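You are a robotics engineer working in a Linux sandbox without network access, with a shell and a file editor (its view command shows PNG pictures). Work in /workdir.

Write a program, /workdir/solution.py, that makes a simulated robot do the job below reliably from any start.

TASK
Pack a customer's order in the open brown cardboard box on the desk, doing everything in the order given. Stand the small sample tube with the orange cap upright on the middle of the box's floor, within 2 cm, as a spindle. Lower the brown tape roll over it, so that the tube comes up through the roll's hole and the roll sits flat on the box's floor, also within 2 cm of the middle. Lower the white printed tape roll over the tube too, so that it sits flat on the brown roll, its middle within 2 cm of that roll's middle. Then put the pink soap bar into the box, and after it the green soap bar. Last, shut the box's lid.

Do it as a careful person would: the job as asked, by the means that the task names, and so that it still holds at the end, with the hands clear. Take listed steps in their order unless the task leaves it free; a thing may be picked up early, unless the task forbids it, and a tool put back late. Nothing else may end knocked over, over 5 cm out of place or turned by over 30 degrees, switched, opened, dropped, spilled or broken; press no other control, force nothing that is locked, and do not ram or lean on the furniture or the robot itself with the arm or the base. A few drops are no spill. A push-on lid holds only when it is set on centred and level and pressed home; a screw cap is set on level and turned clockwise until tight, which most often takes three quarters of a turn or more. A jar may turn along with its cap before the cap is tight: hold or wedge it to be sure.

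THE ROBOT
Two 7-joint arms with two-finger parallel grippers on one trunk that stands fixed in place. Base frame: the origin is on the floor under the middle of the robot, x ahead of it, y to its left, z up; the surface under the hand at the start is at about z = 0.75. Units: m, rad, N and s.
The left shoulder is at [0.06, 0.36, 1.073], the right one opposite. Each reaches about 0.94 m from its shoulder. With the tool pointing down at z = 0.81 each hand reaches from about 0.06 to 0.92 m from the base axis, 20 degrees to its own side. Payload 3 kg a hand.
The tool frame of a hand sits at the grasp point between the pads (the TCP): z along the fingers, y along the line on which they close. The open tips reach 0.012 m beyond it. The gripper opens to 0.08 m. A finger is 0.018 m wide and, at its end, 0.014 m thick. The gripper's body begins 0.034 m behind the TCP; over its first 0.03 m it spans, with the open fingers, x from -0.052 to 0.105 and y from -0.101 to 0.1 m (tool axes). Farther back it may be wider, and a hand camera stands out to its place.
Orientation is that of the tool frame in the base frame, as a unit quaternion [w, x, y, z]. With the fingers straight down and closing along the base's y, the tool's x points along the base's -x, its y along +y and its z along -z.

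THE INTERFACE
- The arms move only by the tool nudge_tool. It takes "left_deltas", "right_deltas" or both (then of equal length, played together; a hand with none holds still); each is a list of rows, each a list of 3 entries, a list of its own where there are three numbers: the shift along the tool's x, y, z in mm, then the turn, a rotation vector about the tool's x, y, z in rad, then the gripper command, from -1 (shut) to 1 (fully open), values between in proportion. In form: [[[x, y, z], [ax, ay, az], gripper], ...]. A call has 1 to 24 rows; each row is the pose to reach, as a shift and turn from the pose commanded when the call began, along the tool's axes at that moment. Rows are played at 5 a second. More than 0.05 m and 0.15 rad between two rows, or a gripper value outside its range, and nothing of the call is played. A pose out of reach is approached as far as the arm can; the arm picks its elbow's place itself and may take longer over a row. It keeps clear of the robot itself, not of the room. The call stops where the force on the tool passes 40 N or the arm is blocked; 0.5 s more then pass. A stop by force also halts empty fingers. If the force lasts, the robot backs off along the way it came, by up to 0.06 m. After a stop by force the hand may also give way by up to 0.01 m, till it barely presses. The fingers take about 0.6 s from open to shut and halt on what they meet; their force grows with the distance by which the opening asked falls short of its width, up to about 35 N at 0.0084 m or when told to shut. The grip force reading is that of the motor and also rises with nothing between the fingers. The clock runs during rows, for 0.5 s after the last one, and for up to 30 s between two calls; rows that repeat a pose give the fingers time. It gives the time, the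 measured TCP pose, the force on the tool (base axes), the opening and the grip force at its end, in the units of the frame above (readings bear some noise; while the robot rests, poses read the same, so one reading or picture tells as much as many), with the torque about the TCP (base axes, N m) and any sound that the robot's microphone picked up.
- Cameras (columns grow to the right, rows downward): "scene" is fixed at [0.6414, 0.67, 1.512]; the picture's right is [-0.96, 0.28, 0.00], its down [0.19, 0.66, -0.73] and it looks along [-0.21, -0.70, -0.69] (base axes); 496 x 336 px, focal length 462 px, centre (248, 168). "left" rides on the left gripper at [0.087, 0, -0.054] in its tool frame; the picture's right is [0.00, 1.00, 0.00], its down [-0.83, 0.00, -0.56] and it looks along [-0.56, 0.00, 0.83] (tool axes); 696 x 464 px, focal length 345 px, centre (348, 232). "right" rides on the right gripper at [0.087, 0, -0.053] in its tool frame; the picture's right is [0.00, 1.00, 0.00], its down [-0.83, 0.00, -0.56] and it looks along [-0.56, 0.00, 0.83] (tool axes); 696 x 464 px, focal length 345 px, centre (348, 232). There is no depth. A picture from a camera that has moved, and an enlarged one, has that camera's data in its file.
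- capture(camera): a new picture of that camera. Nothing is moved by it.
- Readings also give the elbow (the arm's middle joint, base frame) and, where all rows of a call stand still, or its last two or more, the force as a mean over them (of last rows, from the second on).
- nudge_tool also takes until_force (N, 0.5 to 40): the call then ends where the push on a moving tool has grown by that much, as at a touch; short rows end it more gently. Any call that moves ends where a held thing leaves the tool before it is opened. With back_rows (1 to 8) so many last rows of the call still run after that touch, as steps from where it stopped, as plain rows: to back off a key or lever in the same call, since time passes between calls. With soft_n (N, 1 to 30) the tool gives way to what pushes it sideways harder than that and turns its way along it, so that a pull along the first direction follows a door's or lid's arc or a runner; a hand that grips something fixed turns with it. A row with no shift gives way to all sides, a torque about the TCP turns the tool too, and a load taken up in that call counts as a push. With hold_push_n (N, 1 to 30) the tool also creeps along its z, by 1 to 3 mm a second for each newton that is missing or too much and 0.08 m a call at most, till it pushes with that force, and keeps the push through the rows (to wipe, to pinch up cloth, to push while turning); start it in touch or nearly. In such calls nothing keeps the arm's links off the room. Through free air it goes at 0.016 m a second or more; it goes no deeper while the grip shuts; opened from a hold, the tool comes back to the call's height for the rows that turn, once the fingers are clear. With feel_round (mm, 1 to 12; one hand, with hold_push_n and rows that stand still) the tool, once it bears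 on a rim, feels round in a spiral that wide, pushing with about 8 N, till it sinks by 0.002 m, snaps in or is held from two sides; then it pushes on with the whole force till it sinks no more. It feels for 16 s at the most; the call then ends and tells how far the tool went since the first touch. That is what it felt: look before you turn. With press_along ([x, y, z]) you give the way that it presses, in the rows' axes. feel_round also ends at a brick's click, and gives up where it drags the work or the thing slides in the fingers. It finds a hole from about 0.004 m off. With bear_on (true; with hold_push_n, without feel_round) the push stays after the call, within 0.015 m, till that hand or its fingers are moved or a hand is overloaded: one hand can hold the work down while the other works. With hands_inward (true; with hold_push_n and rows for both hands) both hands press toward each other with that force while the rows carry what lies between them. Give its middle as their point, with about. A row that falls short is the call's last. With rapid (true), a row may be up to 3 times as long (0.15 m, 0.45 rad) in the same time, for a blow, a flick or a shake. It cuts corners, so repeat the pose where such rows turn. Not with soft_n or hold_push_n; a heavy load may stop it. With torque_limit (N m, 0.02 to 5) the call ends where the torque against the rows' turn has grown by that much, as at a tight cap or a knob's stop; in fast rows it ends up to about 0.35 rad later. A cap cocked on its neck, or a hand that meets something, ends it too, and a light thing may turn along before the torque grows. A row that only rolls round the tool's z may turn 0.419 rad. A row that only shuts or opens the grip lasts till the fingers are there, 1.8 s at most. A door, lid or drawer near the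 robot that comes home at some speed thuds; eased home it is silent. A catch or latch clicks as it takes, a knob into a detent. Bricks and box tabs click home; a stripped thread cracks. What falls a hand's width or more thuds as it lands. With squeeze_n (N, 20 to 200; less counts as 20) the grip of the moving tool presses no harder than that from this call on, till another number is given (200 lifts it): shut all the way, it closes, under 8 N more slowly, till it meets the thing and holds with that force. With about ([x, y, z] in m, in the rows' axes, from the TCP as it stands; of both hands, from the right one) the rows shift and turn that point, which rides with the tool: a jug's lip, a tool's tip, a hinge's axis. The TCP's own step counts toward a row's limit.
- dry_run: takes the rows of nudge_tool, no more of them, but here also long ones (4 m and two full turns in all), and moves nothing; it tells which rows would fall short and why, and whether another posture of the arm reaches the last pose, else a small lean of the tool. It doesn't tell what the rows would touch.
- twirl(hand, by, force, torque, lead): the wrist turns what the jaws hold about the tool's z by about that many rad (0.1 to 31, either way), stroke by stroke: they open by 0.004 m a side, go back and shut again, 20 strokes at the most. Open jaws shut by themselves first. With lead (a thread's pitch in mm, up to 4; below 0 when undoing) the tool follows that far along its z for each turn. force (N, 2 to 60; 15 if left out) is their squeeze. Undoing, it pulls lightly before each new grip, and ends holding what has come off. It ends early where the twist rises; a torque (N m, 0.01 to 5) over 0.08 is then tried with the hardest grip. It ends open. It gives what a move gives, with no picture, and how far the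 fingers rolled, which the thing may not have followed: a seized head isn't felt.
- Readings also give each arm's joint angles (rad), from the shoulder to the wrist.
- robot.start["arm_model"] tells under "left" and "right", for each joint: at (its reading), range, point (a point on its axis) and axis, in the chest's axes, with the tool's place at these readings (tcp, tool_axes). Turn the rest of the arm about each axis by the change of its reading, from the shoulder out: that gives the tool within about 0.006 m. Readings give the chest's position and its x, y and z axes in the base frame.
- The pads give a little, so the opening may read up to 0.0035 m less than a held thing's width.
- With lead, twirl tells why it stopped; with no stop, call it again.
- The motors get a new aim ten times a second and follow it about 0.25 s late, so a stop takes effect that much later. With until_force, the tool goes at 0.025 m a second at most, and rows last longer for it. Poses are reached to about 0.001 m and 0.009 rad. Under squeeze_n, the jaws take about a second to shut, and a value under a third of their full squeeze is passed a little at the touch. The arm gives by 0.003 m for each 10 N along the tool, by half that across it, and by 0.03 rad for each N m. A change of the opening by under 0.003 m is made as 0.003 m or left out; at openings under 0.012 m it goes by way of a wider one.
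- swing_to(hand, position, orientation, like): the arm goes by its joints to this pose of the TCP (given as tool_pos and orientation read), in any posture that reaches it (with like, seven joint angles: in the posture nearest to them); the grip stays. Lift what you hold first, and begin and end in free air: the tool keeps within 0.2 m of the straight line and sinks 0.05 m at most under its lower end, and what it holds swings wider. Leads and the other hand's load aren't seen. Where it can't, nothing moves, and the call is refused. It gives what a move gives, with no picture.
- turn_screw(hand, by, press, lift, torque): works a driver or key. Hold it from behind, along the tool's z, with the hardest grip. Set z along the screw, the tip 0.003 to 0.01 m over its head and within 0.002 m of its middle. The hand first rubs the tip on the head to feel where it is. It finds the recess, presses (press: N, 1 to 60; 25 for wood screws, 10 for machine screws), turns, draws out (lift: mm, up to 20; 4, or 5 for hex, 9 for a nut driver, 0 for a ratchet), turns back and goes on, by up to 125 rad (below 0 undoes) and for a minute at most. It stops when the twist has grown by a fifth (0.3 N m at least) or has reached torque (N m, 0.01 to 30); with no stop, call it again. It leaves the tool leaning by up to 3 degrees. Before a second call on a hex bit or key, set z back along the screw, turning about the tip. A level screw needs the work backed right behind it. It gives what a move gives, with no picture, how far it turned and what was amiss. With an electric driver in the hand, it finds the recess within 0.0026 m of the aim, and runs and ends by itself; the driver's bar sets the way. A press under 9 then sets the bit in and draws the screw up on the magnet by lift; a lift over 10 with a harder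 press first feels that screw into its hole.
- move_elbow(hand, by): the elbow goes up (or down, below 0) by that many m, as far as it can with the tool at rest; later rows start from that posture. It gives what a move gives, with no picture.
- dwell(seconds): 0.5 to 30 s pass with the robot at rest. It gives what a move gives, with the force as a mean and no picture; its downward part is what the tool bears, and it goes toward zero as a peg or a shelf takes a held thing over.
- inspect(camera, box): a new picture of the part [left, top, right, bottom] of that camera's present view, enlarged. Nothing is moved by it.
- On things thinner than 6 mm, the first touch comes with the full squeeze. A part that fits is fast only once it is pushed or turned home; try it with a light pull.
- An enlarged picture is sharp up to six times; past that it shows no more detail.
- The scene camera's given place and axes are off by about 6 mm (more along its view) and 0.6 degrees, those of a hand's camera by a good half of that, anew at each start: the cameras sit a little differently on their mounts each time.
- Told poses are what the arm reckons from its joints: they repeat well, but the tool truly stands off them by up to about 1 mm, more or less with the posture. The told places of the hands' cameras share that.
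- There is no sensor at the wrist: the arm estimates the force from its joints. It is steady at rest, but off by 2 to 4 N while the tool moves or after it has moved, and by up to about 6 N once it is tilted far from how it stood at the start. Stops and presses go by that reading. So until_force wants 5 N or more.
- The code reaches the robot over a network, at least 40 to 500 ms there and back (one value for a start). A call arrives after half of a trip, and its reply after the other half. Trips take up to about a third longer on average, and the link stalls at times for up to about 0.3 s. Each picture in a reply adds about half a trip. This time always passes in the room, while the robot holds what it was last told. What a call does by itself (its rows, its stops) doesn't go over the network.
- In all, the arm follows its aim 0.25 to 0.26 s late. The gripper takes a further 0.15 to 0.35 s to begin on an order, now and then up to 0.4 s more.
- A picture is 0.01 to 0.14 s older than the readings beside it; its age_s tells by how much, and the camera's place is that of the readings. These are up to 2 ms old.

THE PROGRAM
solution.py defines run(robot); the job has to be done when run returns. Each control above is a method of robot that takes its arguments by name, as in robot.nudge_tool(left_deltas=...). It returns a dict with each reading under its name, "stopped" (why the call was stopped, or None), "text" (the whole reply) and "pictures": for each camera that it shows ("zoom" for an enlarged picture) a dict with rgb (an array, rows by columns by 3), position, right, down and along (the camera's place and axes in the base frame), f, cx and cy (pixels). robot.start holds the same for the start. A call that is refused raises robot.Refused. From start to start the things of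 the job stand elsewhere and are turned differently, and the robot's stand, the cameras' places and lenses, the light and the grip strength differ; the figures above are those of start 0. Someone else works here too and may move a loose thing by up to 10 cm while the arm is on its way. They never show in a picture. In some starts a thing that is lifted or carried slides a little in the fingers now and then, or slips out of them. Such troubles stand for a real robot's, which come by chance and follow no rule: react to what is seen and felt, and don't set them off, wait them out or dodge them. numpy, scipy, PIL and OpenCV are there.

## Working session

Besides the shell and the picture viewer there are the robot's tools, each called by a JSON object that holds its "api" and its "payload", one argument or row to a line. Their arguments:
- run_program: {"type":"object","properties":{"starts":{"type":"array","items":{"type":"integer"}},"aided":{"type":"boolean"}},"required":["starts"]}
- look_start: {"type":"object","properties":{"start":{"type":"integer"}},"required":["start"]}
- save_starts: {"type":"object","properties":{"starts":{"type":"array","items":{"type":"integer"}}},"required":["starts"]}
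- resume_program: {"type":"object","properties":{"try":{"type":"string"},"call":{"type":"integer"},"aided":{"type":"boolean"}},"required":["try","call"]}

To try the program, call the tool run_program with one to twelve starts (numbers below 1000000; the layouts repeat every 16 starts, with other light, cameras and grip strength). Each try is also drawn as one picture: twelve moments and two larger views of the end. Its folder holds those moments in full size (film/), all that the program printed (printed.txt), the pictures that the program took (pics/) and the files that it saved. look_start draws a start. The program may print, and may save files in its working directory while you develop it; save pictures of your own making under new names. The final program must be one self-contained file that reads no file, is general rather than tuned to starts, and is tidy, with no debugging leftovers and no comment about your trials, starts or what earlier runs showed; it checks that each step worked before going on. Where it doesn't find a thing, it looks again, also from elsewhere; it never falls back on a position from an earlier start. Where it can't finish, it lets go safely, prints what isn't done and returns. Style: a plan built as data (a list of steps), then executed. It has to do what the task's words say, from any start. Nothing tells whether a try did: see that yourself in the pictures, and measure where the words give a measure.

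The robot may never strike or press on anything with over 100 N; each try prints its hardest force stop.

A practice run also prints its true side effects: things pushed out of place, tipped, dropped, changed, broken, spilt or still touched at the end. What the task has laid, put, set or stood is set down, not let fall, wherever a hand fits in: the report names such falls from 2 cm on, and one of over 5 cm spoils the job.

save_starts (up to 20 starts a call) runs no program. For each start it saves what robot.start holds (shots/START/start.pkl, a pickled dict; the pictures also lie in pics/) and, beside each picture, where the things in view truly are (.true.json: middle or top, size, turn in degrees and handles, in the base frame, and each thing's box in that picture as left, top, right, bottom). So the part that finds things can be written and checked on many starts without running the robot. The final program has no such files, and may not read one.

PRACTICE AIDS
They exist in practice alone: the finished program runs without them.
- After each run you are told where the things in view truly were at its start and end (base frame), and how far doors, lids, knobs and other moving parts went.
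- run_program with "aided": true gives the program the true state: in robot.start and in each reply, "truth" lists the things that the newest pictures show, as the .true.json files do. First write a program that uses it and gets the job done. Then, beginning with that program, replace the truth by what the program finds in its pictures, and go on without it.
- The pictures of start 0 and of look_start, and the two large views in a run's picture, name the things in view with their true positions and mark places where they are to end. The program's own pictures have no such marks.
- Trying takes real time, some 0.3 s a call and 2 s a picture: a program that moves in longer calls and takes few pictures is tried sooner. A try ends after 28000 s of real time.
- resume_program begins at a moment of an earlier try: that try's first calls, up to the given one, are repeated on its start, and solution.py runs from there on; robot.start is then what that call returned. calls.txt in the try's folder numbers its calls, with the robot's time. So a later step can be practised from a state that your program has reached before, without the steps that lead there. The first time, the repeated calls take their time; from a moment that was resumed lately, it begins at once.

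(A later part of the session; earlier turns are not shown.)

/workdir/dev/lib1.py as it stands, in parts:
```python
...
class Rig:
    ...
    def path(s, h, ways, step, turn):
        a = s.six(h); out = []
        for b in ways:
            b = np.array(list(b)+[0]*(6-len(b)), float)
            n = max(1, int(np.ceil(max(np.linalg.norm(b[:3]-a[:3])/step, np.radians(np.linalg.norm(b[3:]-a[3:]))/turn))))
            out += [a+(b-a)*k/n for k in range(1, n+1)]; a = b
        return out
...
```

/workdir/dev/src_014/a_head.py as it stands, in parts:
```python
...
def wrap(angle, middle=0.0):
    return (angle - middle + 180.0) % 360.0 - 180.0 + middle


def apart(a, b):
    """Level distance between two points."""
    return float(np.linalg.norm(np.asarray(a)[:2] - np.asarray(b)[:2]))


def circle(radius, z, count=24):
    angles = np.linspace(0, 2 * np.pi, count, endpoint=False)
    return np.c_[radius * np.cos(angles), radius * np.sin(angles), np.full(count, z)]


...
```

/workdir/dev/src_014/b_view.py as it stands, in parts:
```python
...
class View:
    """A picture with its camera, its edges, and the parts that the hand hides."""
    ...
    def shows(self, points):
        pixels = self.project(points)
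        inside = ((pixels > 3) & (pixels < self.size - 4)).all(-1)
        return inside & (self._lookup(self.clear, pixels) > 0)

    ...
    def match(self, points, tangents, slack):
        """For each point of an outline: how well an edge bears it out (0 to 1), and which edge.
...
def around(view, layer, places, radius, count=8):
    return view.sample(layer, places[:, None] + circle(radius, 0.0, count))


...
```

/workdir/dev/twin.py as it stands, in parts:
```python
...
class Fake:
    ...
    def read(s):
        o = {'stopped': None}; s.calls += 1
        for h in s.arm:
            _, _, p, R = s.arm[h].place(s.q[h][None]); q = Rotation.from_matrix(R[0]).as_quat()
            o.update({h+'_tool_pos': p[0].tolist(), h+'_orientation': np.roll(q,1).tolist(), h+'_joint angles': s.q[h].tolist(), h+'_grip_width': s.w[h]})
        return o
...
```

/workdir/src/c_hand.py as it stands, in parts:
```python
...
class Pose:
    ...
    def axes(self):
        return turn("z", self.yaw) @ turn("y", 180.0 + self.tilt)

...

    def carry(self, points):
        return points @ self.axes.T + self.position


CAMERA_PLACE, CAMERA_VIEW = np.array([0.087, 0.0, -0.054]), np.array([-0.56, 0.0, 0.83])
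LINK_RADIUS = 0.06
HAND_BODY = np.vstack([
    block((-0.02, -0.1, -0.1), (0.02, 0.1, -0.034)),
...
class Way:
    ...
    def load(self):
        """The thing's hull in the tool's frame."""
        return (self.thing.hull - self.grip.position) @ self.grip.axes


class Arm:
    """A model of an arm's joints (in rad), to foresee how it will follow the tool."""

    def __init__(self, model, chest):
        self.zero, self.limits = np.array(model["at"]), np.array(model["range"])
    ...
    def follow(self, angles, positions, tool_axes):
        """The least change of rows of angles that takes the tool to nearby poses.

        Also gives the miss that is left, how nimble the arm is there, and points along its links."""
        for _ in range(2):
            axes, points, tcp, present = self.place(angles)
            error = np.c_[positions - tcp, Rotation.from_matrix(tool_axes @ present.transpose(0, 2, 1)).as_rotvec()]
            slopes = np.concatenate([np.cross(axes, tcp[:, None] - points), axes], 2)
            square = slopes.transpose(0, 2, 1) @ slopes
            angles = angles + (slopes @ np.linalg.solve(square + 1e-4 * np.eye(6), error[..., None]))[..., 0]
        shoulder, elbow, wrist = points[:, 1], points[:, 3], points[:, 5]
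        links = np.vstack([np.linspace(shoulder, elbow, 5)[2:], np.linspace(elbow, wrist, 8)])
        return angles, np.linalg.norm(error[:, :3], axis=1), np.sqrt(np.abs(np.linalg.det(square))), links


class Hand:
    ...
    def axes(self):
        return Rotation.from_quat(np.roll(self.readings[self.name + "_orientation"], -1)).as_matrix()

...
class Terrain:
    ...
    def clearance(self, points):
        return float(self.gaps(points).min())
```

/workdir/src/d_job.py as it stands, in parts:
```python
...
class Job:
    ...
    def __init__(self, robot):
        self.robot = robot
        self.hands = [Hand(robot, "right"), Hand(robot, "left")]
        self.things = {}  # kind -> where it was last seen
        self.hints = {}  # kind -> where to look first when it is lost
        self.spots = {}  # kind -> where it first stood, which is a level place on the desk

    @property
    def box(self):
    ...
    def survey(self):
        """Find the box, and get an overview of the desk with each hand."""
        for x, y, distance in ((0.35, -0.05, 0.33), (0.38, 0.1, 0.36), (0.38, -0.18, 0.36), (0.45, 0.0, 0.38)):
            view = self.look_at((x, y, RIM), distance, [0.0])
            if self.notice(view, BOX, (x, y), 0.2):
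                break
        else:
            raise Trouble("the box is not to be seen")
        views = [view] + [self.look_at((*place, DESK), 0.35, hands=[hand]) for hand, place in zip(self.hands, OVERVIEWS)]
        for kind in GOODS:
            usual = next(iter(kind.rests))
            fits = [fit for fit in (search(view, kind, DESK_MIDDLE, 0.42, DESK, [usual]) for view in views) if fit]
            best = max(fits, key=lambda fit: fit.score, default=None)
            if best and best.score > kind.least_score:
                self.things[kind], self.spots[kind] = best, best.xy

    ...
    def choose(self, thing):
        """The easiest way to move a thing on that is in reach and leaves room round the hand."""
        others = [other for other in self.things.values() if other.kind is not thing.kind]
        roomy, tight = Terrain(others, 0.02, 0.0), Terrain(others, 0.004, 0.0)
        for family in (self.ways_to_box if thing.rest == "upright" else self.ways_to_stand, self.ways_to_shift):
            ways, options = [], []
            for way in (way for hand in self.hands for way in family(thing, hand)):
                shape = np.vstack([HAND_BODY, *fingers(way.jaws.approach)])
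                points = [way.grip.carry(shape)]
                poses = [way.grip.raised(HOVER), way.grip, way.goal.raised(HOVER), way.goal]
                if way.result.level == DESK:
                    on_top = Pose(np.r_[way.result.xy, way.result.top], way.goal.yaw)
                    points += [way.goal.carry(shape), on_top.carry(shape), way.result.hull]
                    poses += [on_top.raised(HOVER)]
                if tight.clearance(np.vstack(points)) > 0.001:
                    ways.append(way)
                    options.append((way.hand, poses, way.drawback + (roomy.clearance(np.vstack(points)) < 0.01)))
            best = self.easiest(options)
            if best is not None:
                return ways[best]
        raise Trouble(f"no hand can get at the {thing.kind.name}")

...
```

```bash
cd /workdir; for s in 45 48 52; do echo == $s; grep -v "r=0.008" runs/016_start$s/log.txt | grep -B7 -A14 Trouble | cut -c1-170; done
```

```text
== 45
Done: put the pink soap bar into the box.
  [239] way green left grip [ 0.661 -0.02   0.768] -27/-15 -> [ 0.567 -0.067  0.814] 60/75 cpu 1.7
    v19 green lyi r=0.110 s=0.79 [ 0.684 -0.033] yaw 152 err [-0.3 -0.6] z [0.75, 0.774] tilt 0
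  [248] way green left grip [ 0.661 -0.021  0.768] -28/-15 -> [ 0.567 -0.067  0.814] 60/75 cpu 1.7
    [258] l [ 0.6607 -0.0215  0.7677] w=0.0521 F=[0.4, 1.3, -3.4]  
    [259] l [ 0.6607 -0.0215  0.7677] w=0.0521 F=[0.5, 1.4, -3.4]  
    [263] l [ 0.5962 -0.0531  0.8712] w=0.0 F=[2.3, 1.6, -2.2] stopped in row 13 (left hand): the held thing 
Trouble with 'put the green soap bar into the box': the green soap bar slipped out of the fingers.
    [265] l [ 0.5963 -0.0532  0.8714] w=0.0625 F=[2.3, 1.4, -2.1]  
    v20 box upr r=0.130 s=0.58 [ 0.288 -0.099] yaw 2 err [ 0.1 -0.7] z [0.75, 0.863] tilt 0
    v21 box upr r=0.130 s=0.56 [ 0.288 -0.098] yaw 2 err [-0.3 -0.5] z [0.75, 0.863] tilt 0
    v22 green lyi r=0.250 s=0.60 [ 0.59  -0.045] yaw 36 err [ 0.9 -1.2] z [0.75, 0.774] tilt 0
  [280] way green left grip [ 0.569 -0.061  0.768] 36/-15 -> [ 0.567 -0.067  0.814] 60/75 cpu 0.9
    v23 green lyi r=0.110 s=0.76 [ 0.589 -0.045] yaw 36 err [ 0.2 -0.7] z [0.75, 0.774] tilt 0
  [285] way green left grip [ 0.568 -0.06   0.768] 36/-15 -> [ 0.567 -0.067  0.814] 60/75 cpu 0.8
    [294] l [ 0.5679 -0.0593  0.7675] w=0.0521 F=[1.3, 0.3, -1.2]  
    [295] l [ 0.5679 -0.0593  0.7675] w=0.0521 F=[1.3, 0.3, -1.3]  
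    [304] l [ 0.5669 -0.0679  0.8144] w=0.0521 F=[0.8, 3.0, -1.2] stopped in row 7 (left hand): the force on th 
    [306] l [ 0.5669 -0.0678  0.8145] w=0.0631 F=[0.8, 2.6, -2.0]  
  [308] way green left grip [ 0.564 -0.072  0.823] 60/0 -> [0.302 0.    0.827] -88/0 cpu 0.2
    v24 green upr r=0.110 s=0.63 [ 0.565 -0.073] yaw 61 err [ 0.7 -1. ] z [0.75, 0.826] tilt 90
  [312] way green left grip [ 0.565 -0.073  0.823] 61/0 -> [0.302 0.    0.827] -88/0 cpu 0.2
== 48
Done: put the pink soap bar into the box.
  [242] way green left grip [ 0.685 -0.078  0.768] -19/-15 -> [ 0.519 -0.05   0.814] 30/75 cpu 0.8
    v20 green lyi r=0.110 s=0.73 [ 0.71  -0.086] yaw 163 err [ 0. -0.] z [0.75, 0.774] tilt 0
  [248] way green left grip [ 0.685 -0.078  0.768] -17/-15 -> [ 0.519 -0.05   0.814] 30/75 cpu 0.8
    [256] l [ 0.6854 -0.0777  0.7683] w=0.052 F=[-0.8, 0.8, -1.2]  
    [257] l [ 0.6851 -0.0781  0.7682] w=0.052 F=[-1.6, 0.1, -1.1]  
    [258] l [ 0.6845 -0.0781  0.8178] w=0.0279 F=[-0.9, -0.3, -0.6] stopped in row 3 (left hand): the held thing  
Trouble with 'put the green soap bar into the box': the green soap bar slipped out of the fingers.
    [260] l [ 0.6845 -0.0785  0.8179] w=0.0626 F=[-1.4, 0.3, -0.9]  
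    v21 box upr r=0.130 s=0.65 [ 0.288 -0.098] yaw 2 err [0.5 0.2] z [0.75, 0.863] tilt 0
    v22 box upr r=0.130 s=0.59 [ 0.288 -0.098] yaw 2 err [0.2 0.3] z [0.75, 0.863] tilt 0
    v23 green lyi r=0.250 s=0.76 [ 0.707 -0.083] yaw 164 err [-0.2 -0.3] z [0.75, 0.774] tilt 0
    [278] move_elbow [0.778, 0.674, -0.328, 1.482, 0.789, 0.915, 1.648] [0.262, 0.1981, 1.271] None
  [278] way green left grip [ 0.682 -0.077  0.768] -15/-15 -> [ 0.519 -0.05   0.814] 30/75 cpu 0.9
    v24 green lyi r=0.110 s=0.80 [ 0.707 -0.083] yaw 164 err [ 0.  -0.4] z [0.75, 0.774] tilt 0
  [282] way green left grip [ 0.682 -0.076  0.768] -16/-15 -> [ 0.519 -0.05   0.814] 30/75 cpu 0.8
    [290] l [ 0.6817 -0.0762  0.7682] w=0.052 F=[-1.2, -1.3, -0.5]  
    [291] l [ 0.6816 -0.0763  0.7684] w=0.052 F=[-1.6, -0.4, -1.3]  
    [292] l [ 0.6817 -0.0763  0.8182] w=0.0344 F=[-1.7, -1.2, -2.2] stopped in row 3 (left hand): the held thing  
Trouble with 'put the green soap bar into the box': the green soap bar slipped out of the fingers.
    [294] l [ 0.6815 -0.0761  0.8181] w=0.0625 F=[-1.5, -0.3, -0.9]  
    v25 box upr r=0.130 s=0.64 [ 0.288 -0.098] yaw 2 err [0.4 0.1] z [0.75, 0.863] tilt 0
    v26 box upr r=0.130 s=0.63 [ 0.288 -0.098] yaw 2 err [0.2 0.2] z [0.75, 0.863] tilt 0
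    v27 green lyi r=0.250 s=0.70 [ 0.705 -0.079] yaw 161 err [-0.2 -0.3] z [0.75, 0.774] tilt 0
  [310] way green left grip [ 0.68  -0.071  0.768] -19/-15 -> [ 0.519 -0.05   0.814] 30/75 cpu 0.9
    v28 green lyi r=0.110 s=0.76 [ 0.705 -0.08 ] yaw 161 err [ 0.2 -1.2] z [0.75, 0.774] tilt 0
  [316] way green left grip [ 0.681 -0.072  0.768] -19/-15 -> [ 0.519 -0.05   0.814] 30/75 cpu 1.0
    [324] l [ 0.6806 -0.0721  0.7681] w=0.052 F=[-1.6, -0.7, -1.1]  
    [325] l [ 0.6806 -0.0722  0.7682] w=0.052 F=[-2.3, -0.7, -1.5]  
    [334] l [ 0.5194 -0.051   0.8138] w=0.052 F=[-0.4, -1.0, 0.8] stopped in row 6 (left hand): the force on th 
    [335] l [ 0.5195 -0.0505  0.8138] w=0.063 F=[-0.1, -1.6, 0.1]  
  [338] way green left grip [ 0.514 -0.053  0.823] 30/0 -> [0.303 0.001 0.827] -88/0 cpu 0.4
    v29 green upr r=0.110 s=0.76 [ 0.514 -0.053] yaw 29 err [ 0.3 -0.1] z [0.75, 0.826] tilt 90
  [342] way green left grip [ 0.514 -0.053  0.823] 29/0 -> [0.303 0.001 0.827] -88/0 cpu 0.3
== 52
    [195] l [0.5635 0.0447 0.8149] w=0.0632 F=[-0.9, 2.7, 0.6]  
  [198] way pink  left grip [0.56  0.039 0.823] 60/0 -> [ 0.363 -0.044  0.827] -88/0 cpu 0.5
    v16 pink  upr r=0.110 s=0.69 [0.561 0.041] yaw 60 err [0.5 0.7] z [0.75, 0.826] tilt 90
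  [201] way pink  left grip [0.561 0.041 0.823] 60/0 -> [ 0.363 -0.044  0.827] -88/0 cpu 0.4
    [210] l [0.5601 0.0405 0.8232] w=0.0515 F=[-0.1, 0.5, 1.5]  
    [211] l [0.5601 0.0405 0.8232] w=0.0515 F=[-0.1, 0.6, 1.4]  
    [214] l [0.5122 0.0198 0.8787] w=0.0417 F=[2.5, 0.5, 1.0] stopped in row 6 (left hand): the held thing  
Trouble with 'put the pink soap bar into the box': the pink soap bar slipped out of the fingers.
    [215] l [0.512  0.0199 0.8789] w=0.0632 F=[2.5, -0.5, 1.9]  
    v17 box upr r=0.130 s=0.61 [ 0.35  -0.143] yaw 3 err [ 0.8 -0.7] z [0.75, 0.863] tilt 0
    v18 box upr r=0.130 s=0.59 [ 0.349 -0.143] yaw 3 err [ 0.1 -1.2] z [0.75, 0.863] tilt 0
    v19 pink  upr r=0.250 s=0.79 [0.535 0.025] yaw 40 err [ 1.1 -0.4] z [0.75, 0.826] tilt 90
  [231] way pink  left grip [0.535 0.025 0.823] -140/0 -> [ 0.371 -0.24   0.827] 93/0 cpu 0.4
    v20 pink  upr r=0.110 s=0.83 [0.535 0.026] yaw 39 err [0.5 1.1] z [0.75, 0.826] tilt 90
  [239] way pink  left grip [0.535 0.026 0.823] -141/0 -> [ 0.371 -0.24   0.827] 93/0 cpu 0.4
    [248] l [0.5344 0.0258 0.823 ] w=0.0519 F=[1.7, 0.4, 1.2]  
    [248] l [0.5343 0.0258 0.823 ] w=0.0519 F=[1.7, 0.2, 1.3]  
    [255] l [ 0.3713 -0.2407  0.9728] w=0.0519 F=[1.3, 0.2, -3.0]  
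    v21 box upr r=0.110 s=0.55 [ 0.351 -0.142] yaw 2 err [2.3 0.3] z [0.75, 0.863] tilt 0
    [266] l [ 0.3712 -0.2403  0.8299] w=0.0628 F=[-0.7, -1.2, 1.2]  
    [270] move_elbow [0.688, 0.606, 0.476, 1.682, -0.332, 0.934, -3.375] [0.221, 0.1779, 1.291] None
    v22 box upr r=0.130 s=0.63 [ 0.349 -0.143] yaw 3 err [ 0.4 -1. ] z [0.75, 0.863] tilt 0
```

```bash
cd /workdir; grep -h "way" runs/01[56]_start*/log.txt | awk '{print $3,$4}' | sort | uniq -c; grep -h "dry:\|swing\|move_elbow" runs/01[56]_start*/log.txt | cut -c1-200 | head -50; grep -c "heard" runs/01[56]_start*/log.txt | tr '\n' ' '
```

```text
     30 brown left
     58 green left
      4 green right
     73 pink left
     30 tube left
     30 white left
    [300] move_elbow [0.78, 0.728, -0.367, 1.602, -0.754, 0.976, 2.021] [0.271, 0.1929, 1.258] None
    [339] move_elbow [0.988, 0.555, 0.122, 1.682, -0.084, 0.915, -0.384] [0.181, 0.157, 1.2978] None
    [237] move_elbow [0.812, 0.386, 0.353, 1.981, -0.176, 0.806, -3.417] [0.17, 0.2021, 1.3371] None
    [195] move_elbow [-0.175, 0.586, 0.454, 1.799, 0.326, 1.428, -2.482] [0.299, 0.3659, 1.2949] None
    [229] move_elbow [0.819, 0.412, 0.333, 1.943, -0.183, 0.817, -3.506] [0.1761, 0.1971, 1.3309] None
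    [230] move_elbow [0.801, 0.391, 0.368, 1.979, -0.192, 0.803, -3.395] [0.172, 0.2019, 1.336] None
    [280] move_elbow [0.78, 0.396, 0.386, 1.976, -0.199, 0.812, -0.262] [0.1751, 0.2021, 1.3351] None
    [197] move_elbow [1.07, 0.714, -0.36, 1.637, -0.859, 0.812, 1.946] [0.2129, 0.1409, 1.2609] None
    [232] move_elbow [0.775, 0.394, 0.394, 1.979, -0.206, 0.815, -0.239] [0.175, 0.2031, 1.3352] None
    [267] move_elbow [1.089, 0.71, -0.38, 1.649, -0.86, 0.796, 1.953] [0.2099, 0.14, 1.2629] None
    [300] move_elbow [0.483, -0.089, 0.504, 2.608, 0.082, 0.62, -0.606] [0.08, 0.3041, 1.394] None
    [308] move_elbow [0.435, 0.152, 0.501, 2.016, 0.33, 1.274, 0.843] [0.151, 0.2739, 1.3751] None
    [234] move_elbow [0.894, 0.382, 0.269, 1.979, -0.133, 0.803, -3.442] [0.1631, 0.1971, 1.3371] None
    [278] move_elbow [0.778, 0.674, -0.328, 1.482, 0.789, 0.915, 1.648] [0.262, 0.1981, 1.271] None
    [215] move_elbow [0.119, 0.714, 0.391, 1.794, 1.15, 1.244, 0.744] [0.3189, 0.297, 1.262] None
    [254] move_elbow [0.723, 0.417, 0.452, 1.96, -0.248, 0.833, -0.223] [0.1829, 0.203, 1.3319] None
    [291] move_elbow [0.267, 0.993, 0.281, 1.253, 0.805, 1.752, 0.833] [0.3511, 0.2572, 1.1791] None
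    [285] move_elbow [0.478, -0.084, 0.511, 2.604, 0.073, 0.613, -0.611] [0.0821, 0.3031, 1.394] None
    [291] move_elbow [0.438, 0.166, 0.504, 1.997, 0.316, 1.285, 0.841] [0.155, 0.2721, 1.3731] None
    [270] move_elbow [0.688, 0.606, 0.476, 1.682, -0.332, 0.934, -3.375] [0.221, 0.1779, 1.291] None
    [357] move_elbow [0.824, 0.545, 0.323, 1.733, -0.22, 0.895, -0.279] [0.1982, 0.1729, 1.3031] None
    [238] move_elbow [1.044, 0.368, 0.108, 1.984, -0.049, 0.791, -3.503] [0.1479, 0.1911, 1.338] None
    [253] move_elbow [1.346, 0.168, -0.454, 1.981, 0.456, 1.342, 0.738] [0.123, 0.245, 1.372] None
    [260] move_elbow [0.874, 0.878, -0.293, 1.426, 0.061, 0.677, 0.754] [0.2671, 0.1498, 1.2142] None
    [226] move_elbow [0.754, 0.307, 0.333, 2.1, -0.143, 0.756, -3.562] [0.1648, 0.224, 1.351] None
    [251] move_elbow [0.03, -0.607, -0.244, 2.429, -0.145, 1.306, -0.14] [-0.054, 0.383, 1.3781] None
runs/015_start36/log.txt:0 runs/015_start38/log.txt:1 runs/015_start41/log.txt:0 runs/016_start44/log.txt:1 runs/016_start45/log.txt:1 runs/016_start46/log.txt:1 runs/016_start47/log.txt:0 runs/016_start48/log.txt:0 runs/016_start49/log.txt:1 runs/016_start50/log.txt:0 runs/016_start51/log.txt:0 runs/016_start52/log.txt:1 runs/016_start53/log.txt:0 runs/016_start54/log.txt:0 runs/016_start55/log.txt:0 
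```

```bash
cd /workdir; for f in $(grep -l "slipped" runs/*/log.txt runs/*/printed.txt | xargs -n1 dirname | sort -u); do echo == $f; g=$f/log.txt; [ -f $g ] || g=$f/printed.txt; grep -B2 "slipped" $g | cut -c1-150; done; ls runs | wc -l; ls runs | tr '\n' ' '
```

```text
== runs/011_start35
    [264] r [ 0.6745 -0.0923  0.7679] w=0.0522 F=[-1.7, 1.1, -2.9]  
    [267] r [ 0.5862 -0.0693  0.8654] w=0.0 F=[-0.3, 1.6, -2.1] stopped in row 8 (right hand): the held thing 
Trouble with 'put the green soap bar into the box': the green soap bar slipped out of the fingers.
== runs/014_start37
    [52] l [ 0.4685 -0.0879  0.8648] w=0.0182 F=[0.7, -1.3, -0.5] stopped in row 3 (left hand): the held thing  
Trouble with 'stand the tube on the middle of the box's floor': the left hand was stopped: stopped in row 3 (left hand): the held thing left the tool;
While putting it back, the tube slipped out of the fingers.
--
    [358] l [ 0.7143 -0.0521  0.7684] w=0.0521 F=[0.1, -0.4, 0.3]  
    [363] l [ 0.5177 -0.0779  0.8701] w=0.0 F=[0.1, -0.5, 1.2] stopped in row 12 (left hand): the held thing 
Trouble with 'put the green soap bar into the box': the green soap bar slipped out of the fingers.
== runs/014_start43
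    [295] l [ 0.4739 -0.0254  0.8233] w=0.0516 F=[0.0, 0.1, 3.9]  
    [297] l [ 0.4729 -0.0252  0.8729] w=0.0 F=[0.4, 0.1, 1.3] stopped in row 3 (left hand): the held thing  
Trouble with 'put the green soap bar into the box': the green soap bar slipped out of the fingers.
== runs/016_start45
    [259] l [ 0.6607 -0.0215  0.7677] w=0.0521 F=[0.5, 1.4, -3.4]  
    [263] l [ 0.5962 -0.0531  0.8712] w=0.0 F=[2.3, 1.6, -2.2] stopped in row 13 (left hand): the held thing 
Trouble with 'put the green soap bar into the box': the green soap bar slipped out of the fingers.
== runs/016_start48
    [257] l [ 0.6851 -0.0781  0.7682] w=0.052 F=[-1.6, 0.1, -1.1]  
    [258] l [ 0.6845 -0.0781  0.8178] w=0.0279 F=[-0.9, -0.3, -0.6] stopped in row 3 (left hand): the held thing  
Trouble with 'put the green soap bar into the box': the green soap bar slipped out of the fingers.
--
    [291] l [ 0.6816 -0.0763  0.7684] w=0.052 F=[-1.6, -0.4, -1.3]  
    [292] l [ 0.6817 -0.0763  0.8182] w=0.0344 F=[-1.7, -1.2, -2.2] stopped in row 3 (left hand): the held thing  
Trouble with 'put the green soap bar into the box': the green soap bar slipped out of the fingers.
== runs/016_start52
    [211] l [0.5601 0.0405 0.8232] w=0.0515 F=[-0.1, 0.6, 1.4]  
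    [214] l [0.5122 0.0198 0.8787] w=0.0417 F=[2.5, 0.5, 1.0] stopped in row 6 (left hand): the held thing  
Trouble with 'put the pink soap bar into the box': the pink soap bar slipped out of the fingers.
46
002_start0 003_start0 004_start0 005_start0 006_start1 007_start18 007_start19 007_start20 007_start21 007_start23 007_start25 007_start29 007_start31 008_start33 009_start33 009_start36 010_start36 011_start33 011_start34 011_start35 011_start36 012_start36 013_start36 014_start36 014_start37 014_start38 014_start39 014_start40 014_start41 014_start42 014_start43 015_start36 015_start38 015_start41 016_start44 016_start45 016_start46 016_start47 016_start48 016_start49 016_start50 016_start51 016_start52 016_start53 016_start54 016_start55 
```

```bash
cd /workdir; python3 - <<'E'
import re,glob
# how far did things turn out to be from the survey position (moved by someone else)?
for f in sorted(glob.glob('runs/01[1-6]_start*/log.txt')):
    seen={}; out=[]
    for l in open(f):
        m=re.match(r'\s+v(\d+) (\w+)\s+(\w+) r=([\d.]+) s=([\d.]+) \[\s*([-\d.e]+)\s+([-\d.e]+)\s*\]',l)
        if m and float(m[5])>0.5:
            k=m[2]; xy=(float(m[6]),float(m[7]))
            if k not in seen: seen[k]=xy
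            elif m[4]=='0.110' and m[3] in ('lyi' if k in('pink','green') else 'upr') and k!='box':
                d=((xy[0]-seen[k][0])**2+(xy[1]-seen[k][1])**2)**.5
                if d>0.01: out.append((k,'v'+m[1],round(d,3))); seen[k]=xy
    print(f.split('/')[1], out)
E
```

```text
011_start33 []
011_start34 []
011_start35 []
011_start36 []
014_start36 [('green', 'v21', 0.211)]
014_start37 [('pink', 'v20', 0.325), ('green', 'v28', 0.206)]
014_start38 [('pink', 'v16', 0.178)]
014_start39 [('pink', 'v16', 0.289), ('green', 'v21', 0.173)]
014_start40 [('pink', 'v16', 0.245)]
014_start41 []
014_start42 []
014_start43 []
015_start36 []
015_start38 []
015_start41 []
016_start44 []
016_start45 [('green', 'v23', 0.096)]
016_start46 []
016_start47 [('white', 'v11', 0.451)]
016_start48 []
016_start49 []
016_start50 []
016_start51 []
016_start52 []
016_start53 []
016_start54 []
016_start55 []
```

```bash
cd /workdir; head -16 runs/016_start47/log.txt | cut -c1-150; grep white runs/016_start47/log.txt | cut -c1-150; cat runs/016_start47/printed.txt | head -5 | cut -c1-300; python3 - <<'E'
import pickle,glob,numpy as np
# true positions over time: did anything move without being touched?
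for d in sorted(glob.glob('runs/01[4-6]_start*')):
    first={}; out=[]
    st=pickle.load(open(f'shots/{int(d.split("start")[1])%16}/start.pkl','rb'))
    import json
    T=json.load(open(glob.glob(f'shots/{int(d.split("start")[1])%16}/**/*scene*.true.json',recursive=True)[0]))
    T=T if isinstance(T,list) else T.get('things',T)
    S=[(t['name'],np.array(t['centre'][:2])) for t in T if 'centre' in t]
    seen=set()
    for f in sorted(glob.glob(d+'/v*.pkl')):
        for t in pickle.load(open(f,'rb'))['truth'] or []:
            if 'centre' not in t or 'lid' in t['name'] or 'sheet' in t['name']: continue
            c=np.array(t['centre'][:2]); ds=[np.linalg.norm(c-p) for n,p in S if n==t['name']]
            if ds and min(ds)>0.012 and (c[0]>0.42 or t['name']=='toner box') and t['foot_top_z'][0]<0.752 and t['tilt']<10:
                k=(t['name'],tuple(np.round(c,2)))
                if k not in seen: seen.add(k); out.append((f[-8:-4],t['name'],np.round(c,3).tolist(),round(min(ds),3)))
    print(d[5:],out)
E
```

```text
    calibrated right [-0.5 -0.6  5.6  0.2  0.5  1.6]
    v1 box upr r=0.200 s=0.64 [ 0.29  -0.096] yaw 2 err [1.9 2. ] z [0.75, 0.863] tilt 0
    calibrated left [ 1.5  1.6 -3.9 -1.8 -0.3 -1.6]
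    v1 tube upr r=0.420 s=0.40 [ 0.631 -0.064] yaw 0 err [-10.1   3.7] z [0.75, 0.825] tilt 0
    v2 tube upr r=0.420 s=0.69 [ 0.643 -0.068] yaw 0 err [1.5 0.5] z [0.75, 0.825] tilt 0
    v3 tube upr r=0.420 s=0.38 [ 0.456 -0.024] yaw 0 err [-184.8   44.1] z [0.75, 0.825] tilt 0
    v2 brown upr r=0.420 s=0.76 [ 0.476 -0.08 ] yaw 0 err [2.3 0. ] z [0.75, 0.798] tilt 0
    v1 white upr r=0.420 s=0.66 [ 0.476 -0.077] yaw 0 err [ -52.4 -447.4] z [0.75, 0.798] tilt 0
    v3 white upr r=0.420 s=0.69 [0.527 0.372] yaw 0 err [-1.5  1.7] z [0.75, 0.798] tilt 0
    v2 pink  lyi r=0.420 s=0.33 [0.801 0.001] yaw 90 err [86.3 33.3] z [0.75, 0.774] tilt 0
    v3 pink  lyi r=0.420 s=0.70 [0.535 0.194] yaw 39 err [-0.7  0.9] z [0.75, 0.774] tilt 0
    v2 green lyi r=0.420 s=0.78 [ 0.717 -0.031] yaw 97 err [2.1 0.7] z [0.75, 0.774] tilt 0
  [23] way tube left grip [ 0.643 -0.068  0.815] -73/15 -> [ 0.29  -0.096  0.819] 2/15 cpu 0.5
    v4 brown upr r=0.008 s=0.82 [ 0.474 -0.081] yaw 0 err [-0.5 -0.8] z [0.75, 0.798] tilt 0
    v4 brown upr r=0.110 s=0.82 [ 0.474 -0.081] yaw 0 err [-0.5 -0.8] z [0.75, 0.798] tilt 0
    v4 green lyi r=0.008 s=0.78 [ 0.716 -0.031] yaw 96 err [0.9 0.8] z [0.75, 0.774] tilt 0
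    v1 white upr r=0.420 s=0.66 [ 0.476 -0.077] yaw 0 err [ -52.4 -447.4] z [0.75, 0.798] tilt 0
    v3 white upr r=0.420 s=0.69 [0.527 0.372] yaw 0 err [-1.5  1.7] z [0.75, 0.798] tilt 0
  [118] way white left grip [0.527 0.372 0.797] -28/15 -> [ 0.286 -0.097  0.849] 2/15 cpu 0.3
    v11 white upr r=0.008 s=0.65 [0.528 0.371] yaw 0 err [-0.   0.9] z [0.75, 0.798] tilt 0
    v11 white upr r=0.110 s=0.65 [0.528 0.371] yaw 0 err [-0.   0.9] z [0.75, 0.798] tilt 0
  [126] way white left grip [0.528 0.371 0.797] -28/15 -> [ 0.286 -0.097  0.849] 2/15 cpu 0.5
    v14 white upr r=0.090 s=0.68 [ 0.285 -0.096] yaw 0 err [-1.3  0.8] z [0.802, 0.85] tilt 0
Done: lower the white tape roll onto the brown one.

END done=6 t=346 cpu=69
014_start36 [('v021', 'unstamped soap bar', [0.562, 0.041], np.float64(0.199))]
014_start37 [('v020', 'unstamped soap bar', [0.509, 0.33], np.float64(0.329)), ('v025', 'unstamped soap bar', [0.539, -0.097], np.float64(0.205))]
014_start38 [('v016', 'unstamped soap bar', [0.565, -0.032], np.float64(0.151))]
014_start39 [('v016', 'unstamped soap bar', [0.526, 0.306], np.float64(0.289)), ('v021', 'unstamped soap bar', [0.569, -0.034], np.float64(0.172))]
014_start40 [('v016', 'unstamped soap bar', [0.519, 0.3], np.float64(0.244))]
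014_start41 [('v019', 'toner box', [0.346, -0.111], np.float64(0.036)), ('v020', 'toner box', [0.38, -0.108], np.float64(0.069)), ('v024', 'toner box', [0.404, -0.107], np.float64(0.093)), ('v025', 'toner box', [0.438, -0.116], np.float64(0.128))]
014_start42 []
014_start43 []
015_start36 []
015_start38 []
015_start41 []
016_start44 []
016_start45 [('v020', 'unstamped soap bar', [0.589, -0.044], np.float64(0.096))]
016_start46 []
016_start47 []
016_start48 []
016_start49 []
016_start50 []
016_start51 [('v031', 'toner box', [0.294, -0.031], np.float64(0.019))]
016_start52 []
016_start53 []
016_start54 []
016_start55 []
```

```bash
cd /workdir; cat dev/pv.py; python3 dev/pv.py 016_start47 2 0.9 1 2 3 4
```

```text
# pv.py run out cols scale n...
import sys,pickle,cv2,numpy as np,glob
d=glob.glob(f'/workdir/runs/{sys.argv[1]}')[0]; cols=int(sys.argv[2]); sc=float(sys.argv[3]); ims=[]
for n in sys.argv[4:]:
    p=pickle.load(open(f'{d}/v{int(n):03d}.pkl','rb')); im=np.ascontiguousarray(p['pic']['rgb'][...,::-1]); im=cv2.resize(im,None,fx=sc,fy=sc,interpolation=cv2.INTER_AREA if sc<1 else cv2.INTER_CUBIC)
    cv2.putText(im,'v'+n,(5,20),0,0.7,(0,0,255),2); ims.append(im)
while len(ims)%cols: ims.append(ims[0]*0)
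cv2.imwrite('/tmp/z.png',np.vstack([np.hstack(ims[i:i+cols]) for i in range(0,len(ims),cols)]))
```

View /tmp/z.png

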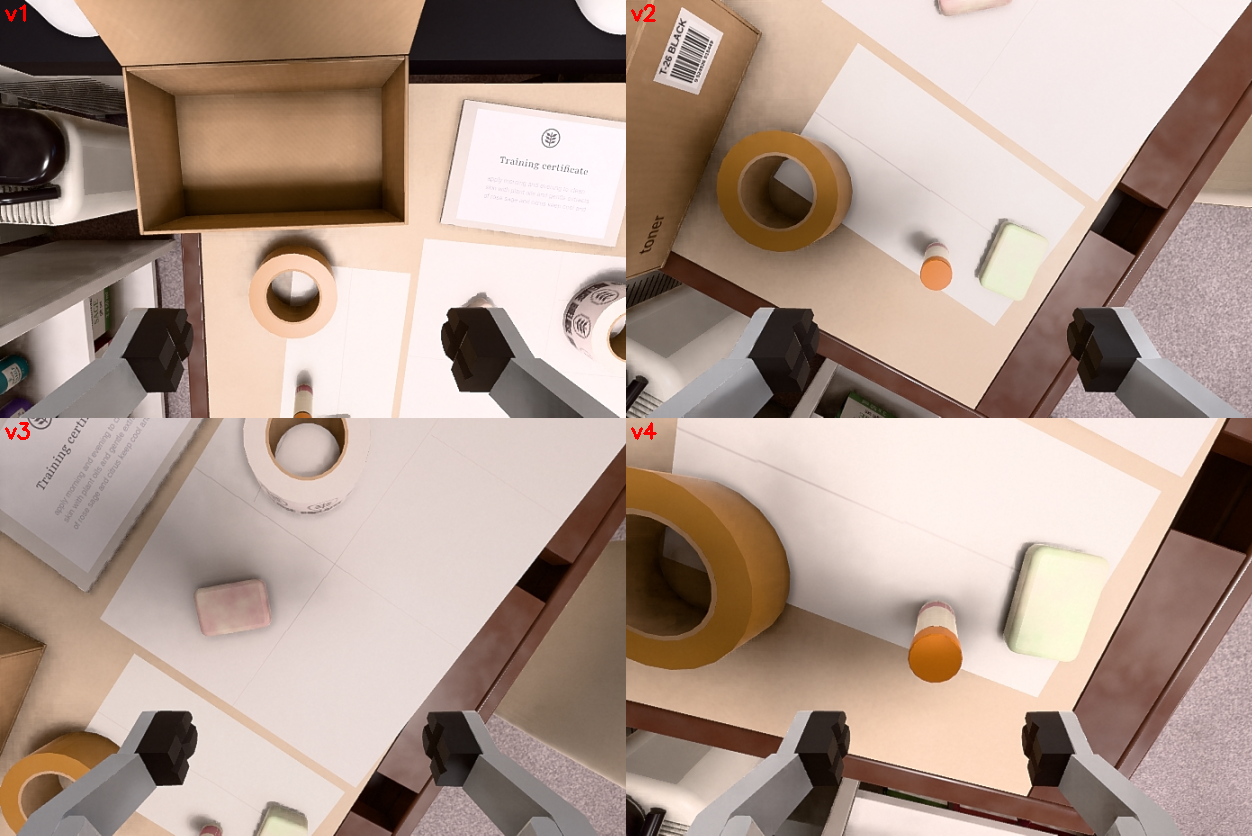

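```bash
cd /workdir; cat > /tmp/m.py <<'E'
import sys; sys.path.insert(0,'/workdir/dev')
from ev import *
np.set_printoptions(precision=2, suppress=True, linewidth=220)
View._find_edges = lambda s, l: None
R = {}
for d in sorted(glob.glob('/workdir/runs/01[1456]_start*')):
    r = {}
    for f in sorted(glob.glob(d+'/v*.pkl')):
        p = pickle.load(open(f,'rb')); v = View(p['pic'], p['offset'], p['hidden'])
        for t in p['truth'] or []:
            if t['name'] in ('brown tape roll','printed tape roll') and 'centre' in t:
                top = np.r_[t['centre'][:2], t['foot_top_z'][1]]
                if t['name'][0]=='b' and top[2] > 0.80 and any(u['name'][0]=='p' and u.get('foot_top_z',[0,0])[1]>0.84 for u in p['truth']): continue
                if v.shows(top+circle(0.048,0,12)).mean() > 0.7:
                    r.setdefault(t['name'][0], []).append(float(np.median(around(v, v.warmth, top[None], 0.048, 12))))
    print(d[-11:], 'brown', np.sort(r.get('b',[]))[:5], 'white', np.sort(r.get('p',[]))[::-1][:5])
E
python3 /tmp/m.py
```

```text
011_start33 brown [0.69 0.91 1.14 1.16] white [0.53 0.19 0.19 0.07 0.07]
011_start34 brown [0.81 0.84 0.98] white [0.55 0.2  0.2  0.17 0.16]
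011_start35 brown [0.47 0.81 1.01 1.09 1.24] white [0.41 0.27 0.27 0.25 0.25]
011_start36 brown [0.38 0.48 0.78 0.96 1.07] white [0.55 0.19 0.19 0.17 0.14]
014_start36 brown [0.39 0.55 0.77 0.92 1.08] white [0.19 0.19 0.19 0.19 0.19]
014_start37 brown [0.55 0.63 0.91 0.94 1.03] white [0.44 0.16 0.15 0.14 0.09]
014_start38 brown [0.6  0.76 1.   1.01 1.11] white [0.16 0.16 0.14 0.14 0.14]
014_start39 brown [0.61 1.06 1.13] white [0.59 0.23 0.23 0.2  0.18]
014_start40 brown [0.6  0.89 1.11 1.15 1.2 ] white [0.57 0.22 0.22 0.21 0.21]
014_start41 brown [0.57 0.77 0.96 0.96] white [0.12 0.12 0.12 0.12 0.11]
014_start42 brown [0.71 0.96 1.09 1.11 1.19] white [0.49 0.14 0.14 0.12 0.09]
014_start43 brown [0.45 0.78 0.98 1.09 1.2 ] white [0.47 0.21 0.19 0.19 0.13]
015_start36 brown [0.46 0.53 0.92 1.07] white [0.49 0.14 0.14 0.14 0.13]
015_start38 brown [0.56 0.72 0.96 1.02 1.1 ] white [0.5  0.16 0.15 0.15 0.15]
015_start41 brown [0.58 0.94 0.97 1.  ] white [0.47 0.11 0.11 0.1  0.08]
016_start44 brown [0.5  0.7  0.81 0.95] white [0.41 0.11 0.09 0.09 0.09]
016_start45 brown [0.42 0.46 0.78 0.91 1.58] white [0.52 0.18 0.16 0.15 0.15]
016_start46 brown [0.56 0.96 0.97 1.08] white [0.56 0.21 0.19 0.19 0.19]
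016_start47 brown [0.32 0.45 0.8  0.87 1.42] white [0.46 0.12 0.12 0.12 0.12]
016_start48 brown [0.44 0.91 0.96 1.19] white [0.52 0.21 0.18 0.18 0.18]
016_start49 brown [0.41 0.75 0.83 0.99] white [0.45 0.15 0.12 0.11 0.11]
016_start50 brown [0.93 0.99 1.02] white [0.59 0.24 0.21 0.21 0.21]
016_start51 brown [0.4  0.57 0.85 0.92 1.21] white [0.16 0.15 0.14 0.14 0.14]
016_start52 brown [0.54 0.64 0.93 1.07 1.13] white [0.51 0.15 0.15 0.15 0.15]
016_start53 brown [0.69 0.84 0.98 0.99] white [0.4  0.1  0.07 0.07 0.  ]
016_start54 brown [0.54 0.67 0.9  0.92 0.94] white [0.47 0.15 0.12 0.12 0.11]
016_start55 brown [0.59 0.89 0.97 1.02] white [0.5  0.17 0.16 0.15 0.15]
```

```bash
cd /workdir; cat > /tmp/m.py <<'E'
import sys; sys.path.insert(0,'/workdir/dev')
from ev import *
View._find_edges = lambda s, l: None
for d in sorted(glob.glob('/workdir/runs/016_start*')):
    out=[]
    for f in sorted(glob.glob(d+'/v*.pkl')):
        p = pickle.load(open(f,'rb')); v = View(p['pic'], p['offset'], p['hidden'])
        for t in p['truth'] or []:
            if t['name'] in ('printed tape roll',) and 'centre' in t:
                top = np.r_[t['centre'][:2], t['foot_top_z'][1]]
                if v.shows(top+circle(0.048,0,12)).mean() > 0.7:
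                    w=float(np.median(around(v, v.warmth, top[None], 0.048, 12)))
                    if w>0.25: out.append((f[-8:-4], round(w,2), top.round(3).tolist()))
    print(d[-11:], out)
E
python3 /tmp/m.py; ls runs/016_start44/v*
```

```text
016_start44 [('v024', 0.41, [0.288, -0.096, 0.85])]
016_start45 [('v028', 0.52, [0.289, -0.1, 0.85])]
016_start46 [('v024', 0.56, [0.293, -0.097, 0.85])]
016_start47 [('v024', 0.46, [0.286, -0.097, 0.85])]
016_start48 [('v033', 0.52, [0.289, -0.099, 0.85])]
016_start49 [('v024', 0.45, [0.289, -0.1, 0.85])]
016_start50 [('v024', 0.59, [0.288, -0.098, 0.85])]
016_start51 []
016_start52 [('v028', 0.51, [0.349, -0.143, 0.85])]
016_start53 [('v024', 0.4, [0.335, -0.138, 0.85])]
016_start54 [('v024', 0.47, [0.284, -0.1, 0.85])]
016_start55 [('v024', 0.5, [0.318, -0.054, 0.85])]
runs/016_start44/v001.pkl
runs/016_start44/v002.pkl
runs/016_start44/v003.pkl
runs/016_start44/v004.pkl
runs/016_start44/v005.pkl
runs/016_start44/v006.pkl
runs/016_start44/v007.pkl
runs/016_start44/v008.pkl
runs/016_start44/v009.pkl
runs/016_start44/v010.pkl
runs/016_start44/v011.pkl
runs/016_start44/v012.pkl
runs/016_start44/v013.pkl
runs/016_start44/v014.pkl
runs/016_start44/v015.pkl
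runs/016_start44/v016.pkl
runs/016_start44/v017.pkl
runs/016_start44/v018.pkl
runs/016_start44/v019.pkl
runs/016_start44/v020.pkl
runs/016_start44/v021.pkl
runs/016_start44/v022.pkl
runs/016_start44/v023.pkl
runs/016_start44/v024.pkl
```

```bash
cd /workdir; cp -r src dev/src_016; python3 - <<'E'
import re
def sub(f, a, b):
    s=open(f).read(); assert s.count(a)==1, (f, a, s.count(a)); open(f,'w').write(s.replace(a,b))
sub('src/c_hand.py', """        links = np.vstack([np.linspace(shoulder, elbow, 5)[2:], np.linspace(elbow, wrist, 8)])
        return angles, np.linalg.norm(error[:, :3], axis=1), np.sqrt(np.abs(np.linalg.det(square))), links
""", """        links = [np.linspace(shoulder, elbow, 5)[2:], np.linspace(elbow, wrist, 8)]
        for side in (1, -1):  # the motors of the elbow and of the wrist stand out sideways
            links.append(np.linspace(elbow + side * 0.055 * axes[:, 3], wrist + side * 0.075 * axes[:, 5], 8))
        nimble = np.sqrt(np.abs(np.linalg.det(square)))
        return angles, np.linalg.norm(error[:, :3], axis=1), nimble, np.vstack(links)
""")
sub('src/c_hand.py', """        return (self.thing.hull - self.grip.position) @ self.grip.axes

""", """        return (self.thing.hull - self.grip.position) @ self.grip.axes

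    def resembles(self, other):
        return self.hand is other.hand and (self.goal.is_near(other.goal, 0.04, 40.0)
                                            or self.grip.is_near(other.grip, 0.04, 40.0))

""")
sub('src/c_hand.py', """    def carry(self, points):
        return points @ self.axes.T + self.position
""", """    def carry(self, points):
        return points @ self.axes.T + self.position

    def is_near(self, other, distance, angle):
        return (apart(self.position, other.position) < distance and abs(wrap(self.yaw - other.yaw)) < angle
                and self.tilt == other.tilt)
""")
sub('src/d_job.py', """        self.spots = {}  # kind -> where it first stood, which is a level place on the desk
""", """        self.spots = {}  # kind -> where it first stood, which is a level place on the desk
        self.blocked = []  # ways on which the hand or its load met something
""")
sub('src/d_job.py', """            best = max(fits, key=lambda fit: fit.score, default=None)
            if best and best.score > kind.least_score:
""", """            fits = [fit for fit in fits if all(apart(fit.xy, spot) > 0.025 for spot in self.spots.values())]
            best = max(fits, key=lambda fit: fit.score, default=None)
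            if best and best.score > kind.least_score:
""")
sub('src/d_job.py', """                    options.append((way.hand, poses, way.drawback + (roomy.clearance(np.vstack(points)) < 0.01)))
""", """                    cramped = roomy.clearance(np.vstack(points)) < 0.01
                    options.append((way.hand, poses, way.drawback + cramped + sum(map(way.resembles, self.blocked))))
""")
sub('src/d_job.py', """            if way.hand is hand and way.jaws == aimed.jaws and way.grip.tilt == aimed.grip.tilt \\
                    and apart(way.grip.position, hand.position) < 0.015 and abs(wrap(way.grip.yaw - aimed.grip.yaw)) < 20:
""", """            if way.hand is hand and way.jaws == aimed.jaws and way.grip.is_near(aimed.grip, 0.015, 20.0):
""")
E
grep -n "def recover" -A20 src/d_job.py
```

```text
300:    def recover(self):
301-        """Put back whatever a hand still holds, and get the fingers clear."""
302-        for hand in self.hands:
303-            way = hand.way
304-            try:
305-                if hand.holds:
306-                    self.travel(hand, way.grip.raised(0.05))
307-                    self.set_down(hand, way.grip, way.thing)
308-            except Trouble as trouble:
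309-                print(f"While putting it back, {trouble}.")
310-            if hand.holds:
311-                hand.lower(replace(hand.pose, position=np.r_[hand.position[:2], way.grip.position[2]]))
312-            if hand.way:
313-                self.lose(way.thing.kind, hand.position)
314-                self.let_go(hand)
315-                self.robot.dwell(seconds=1.5)
```

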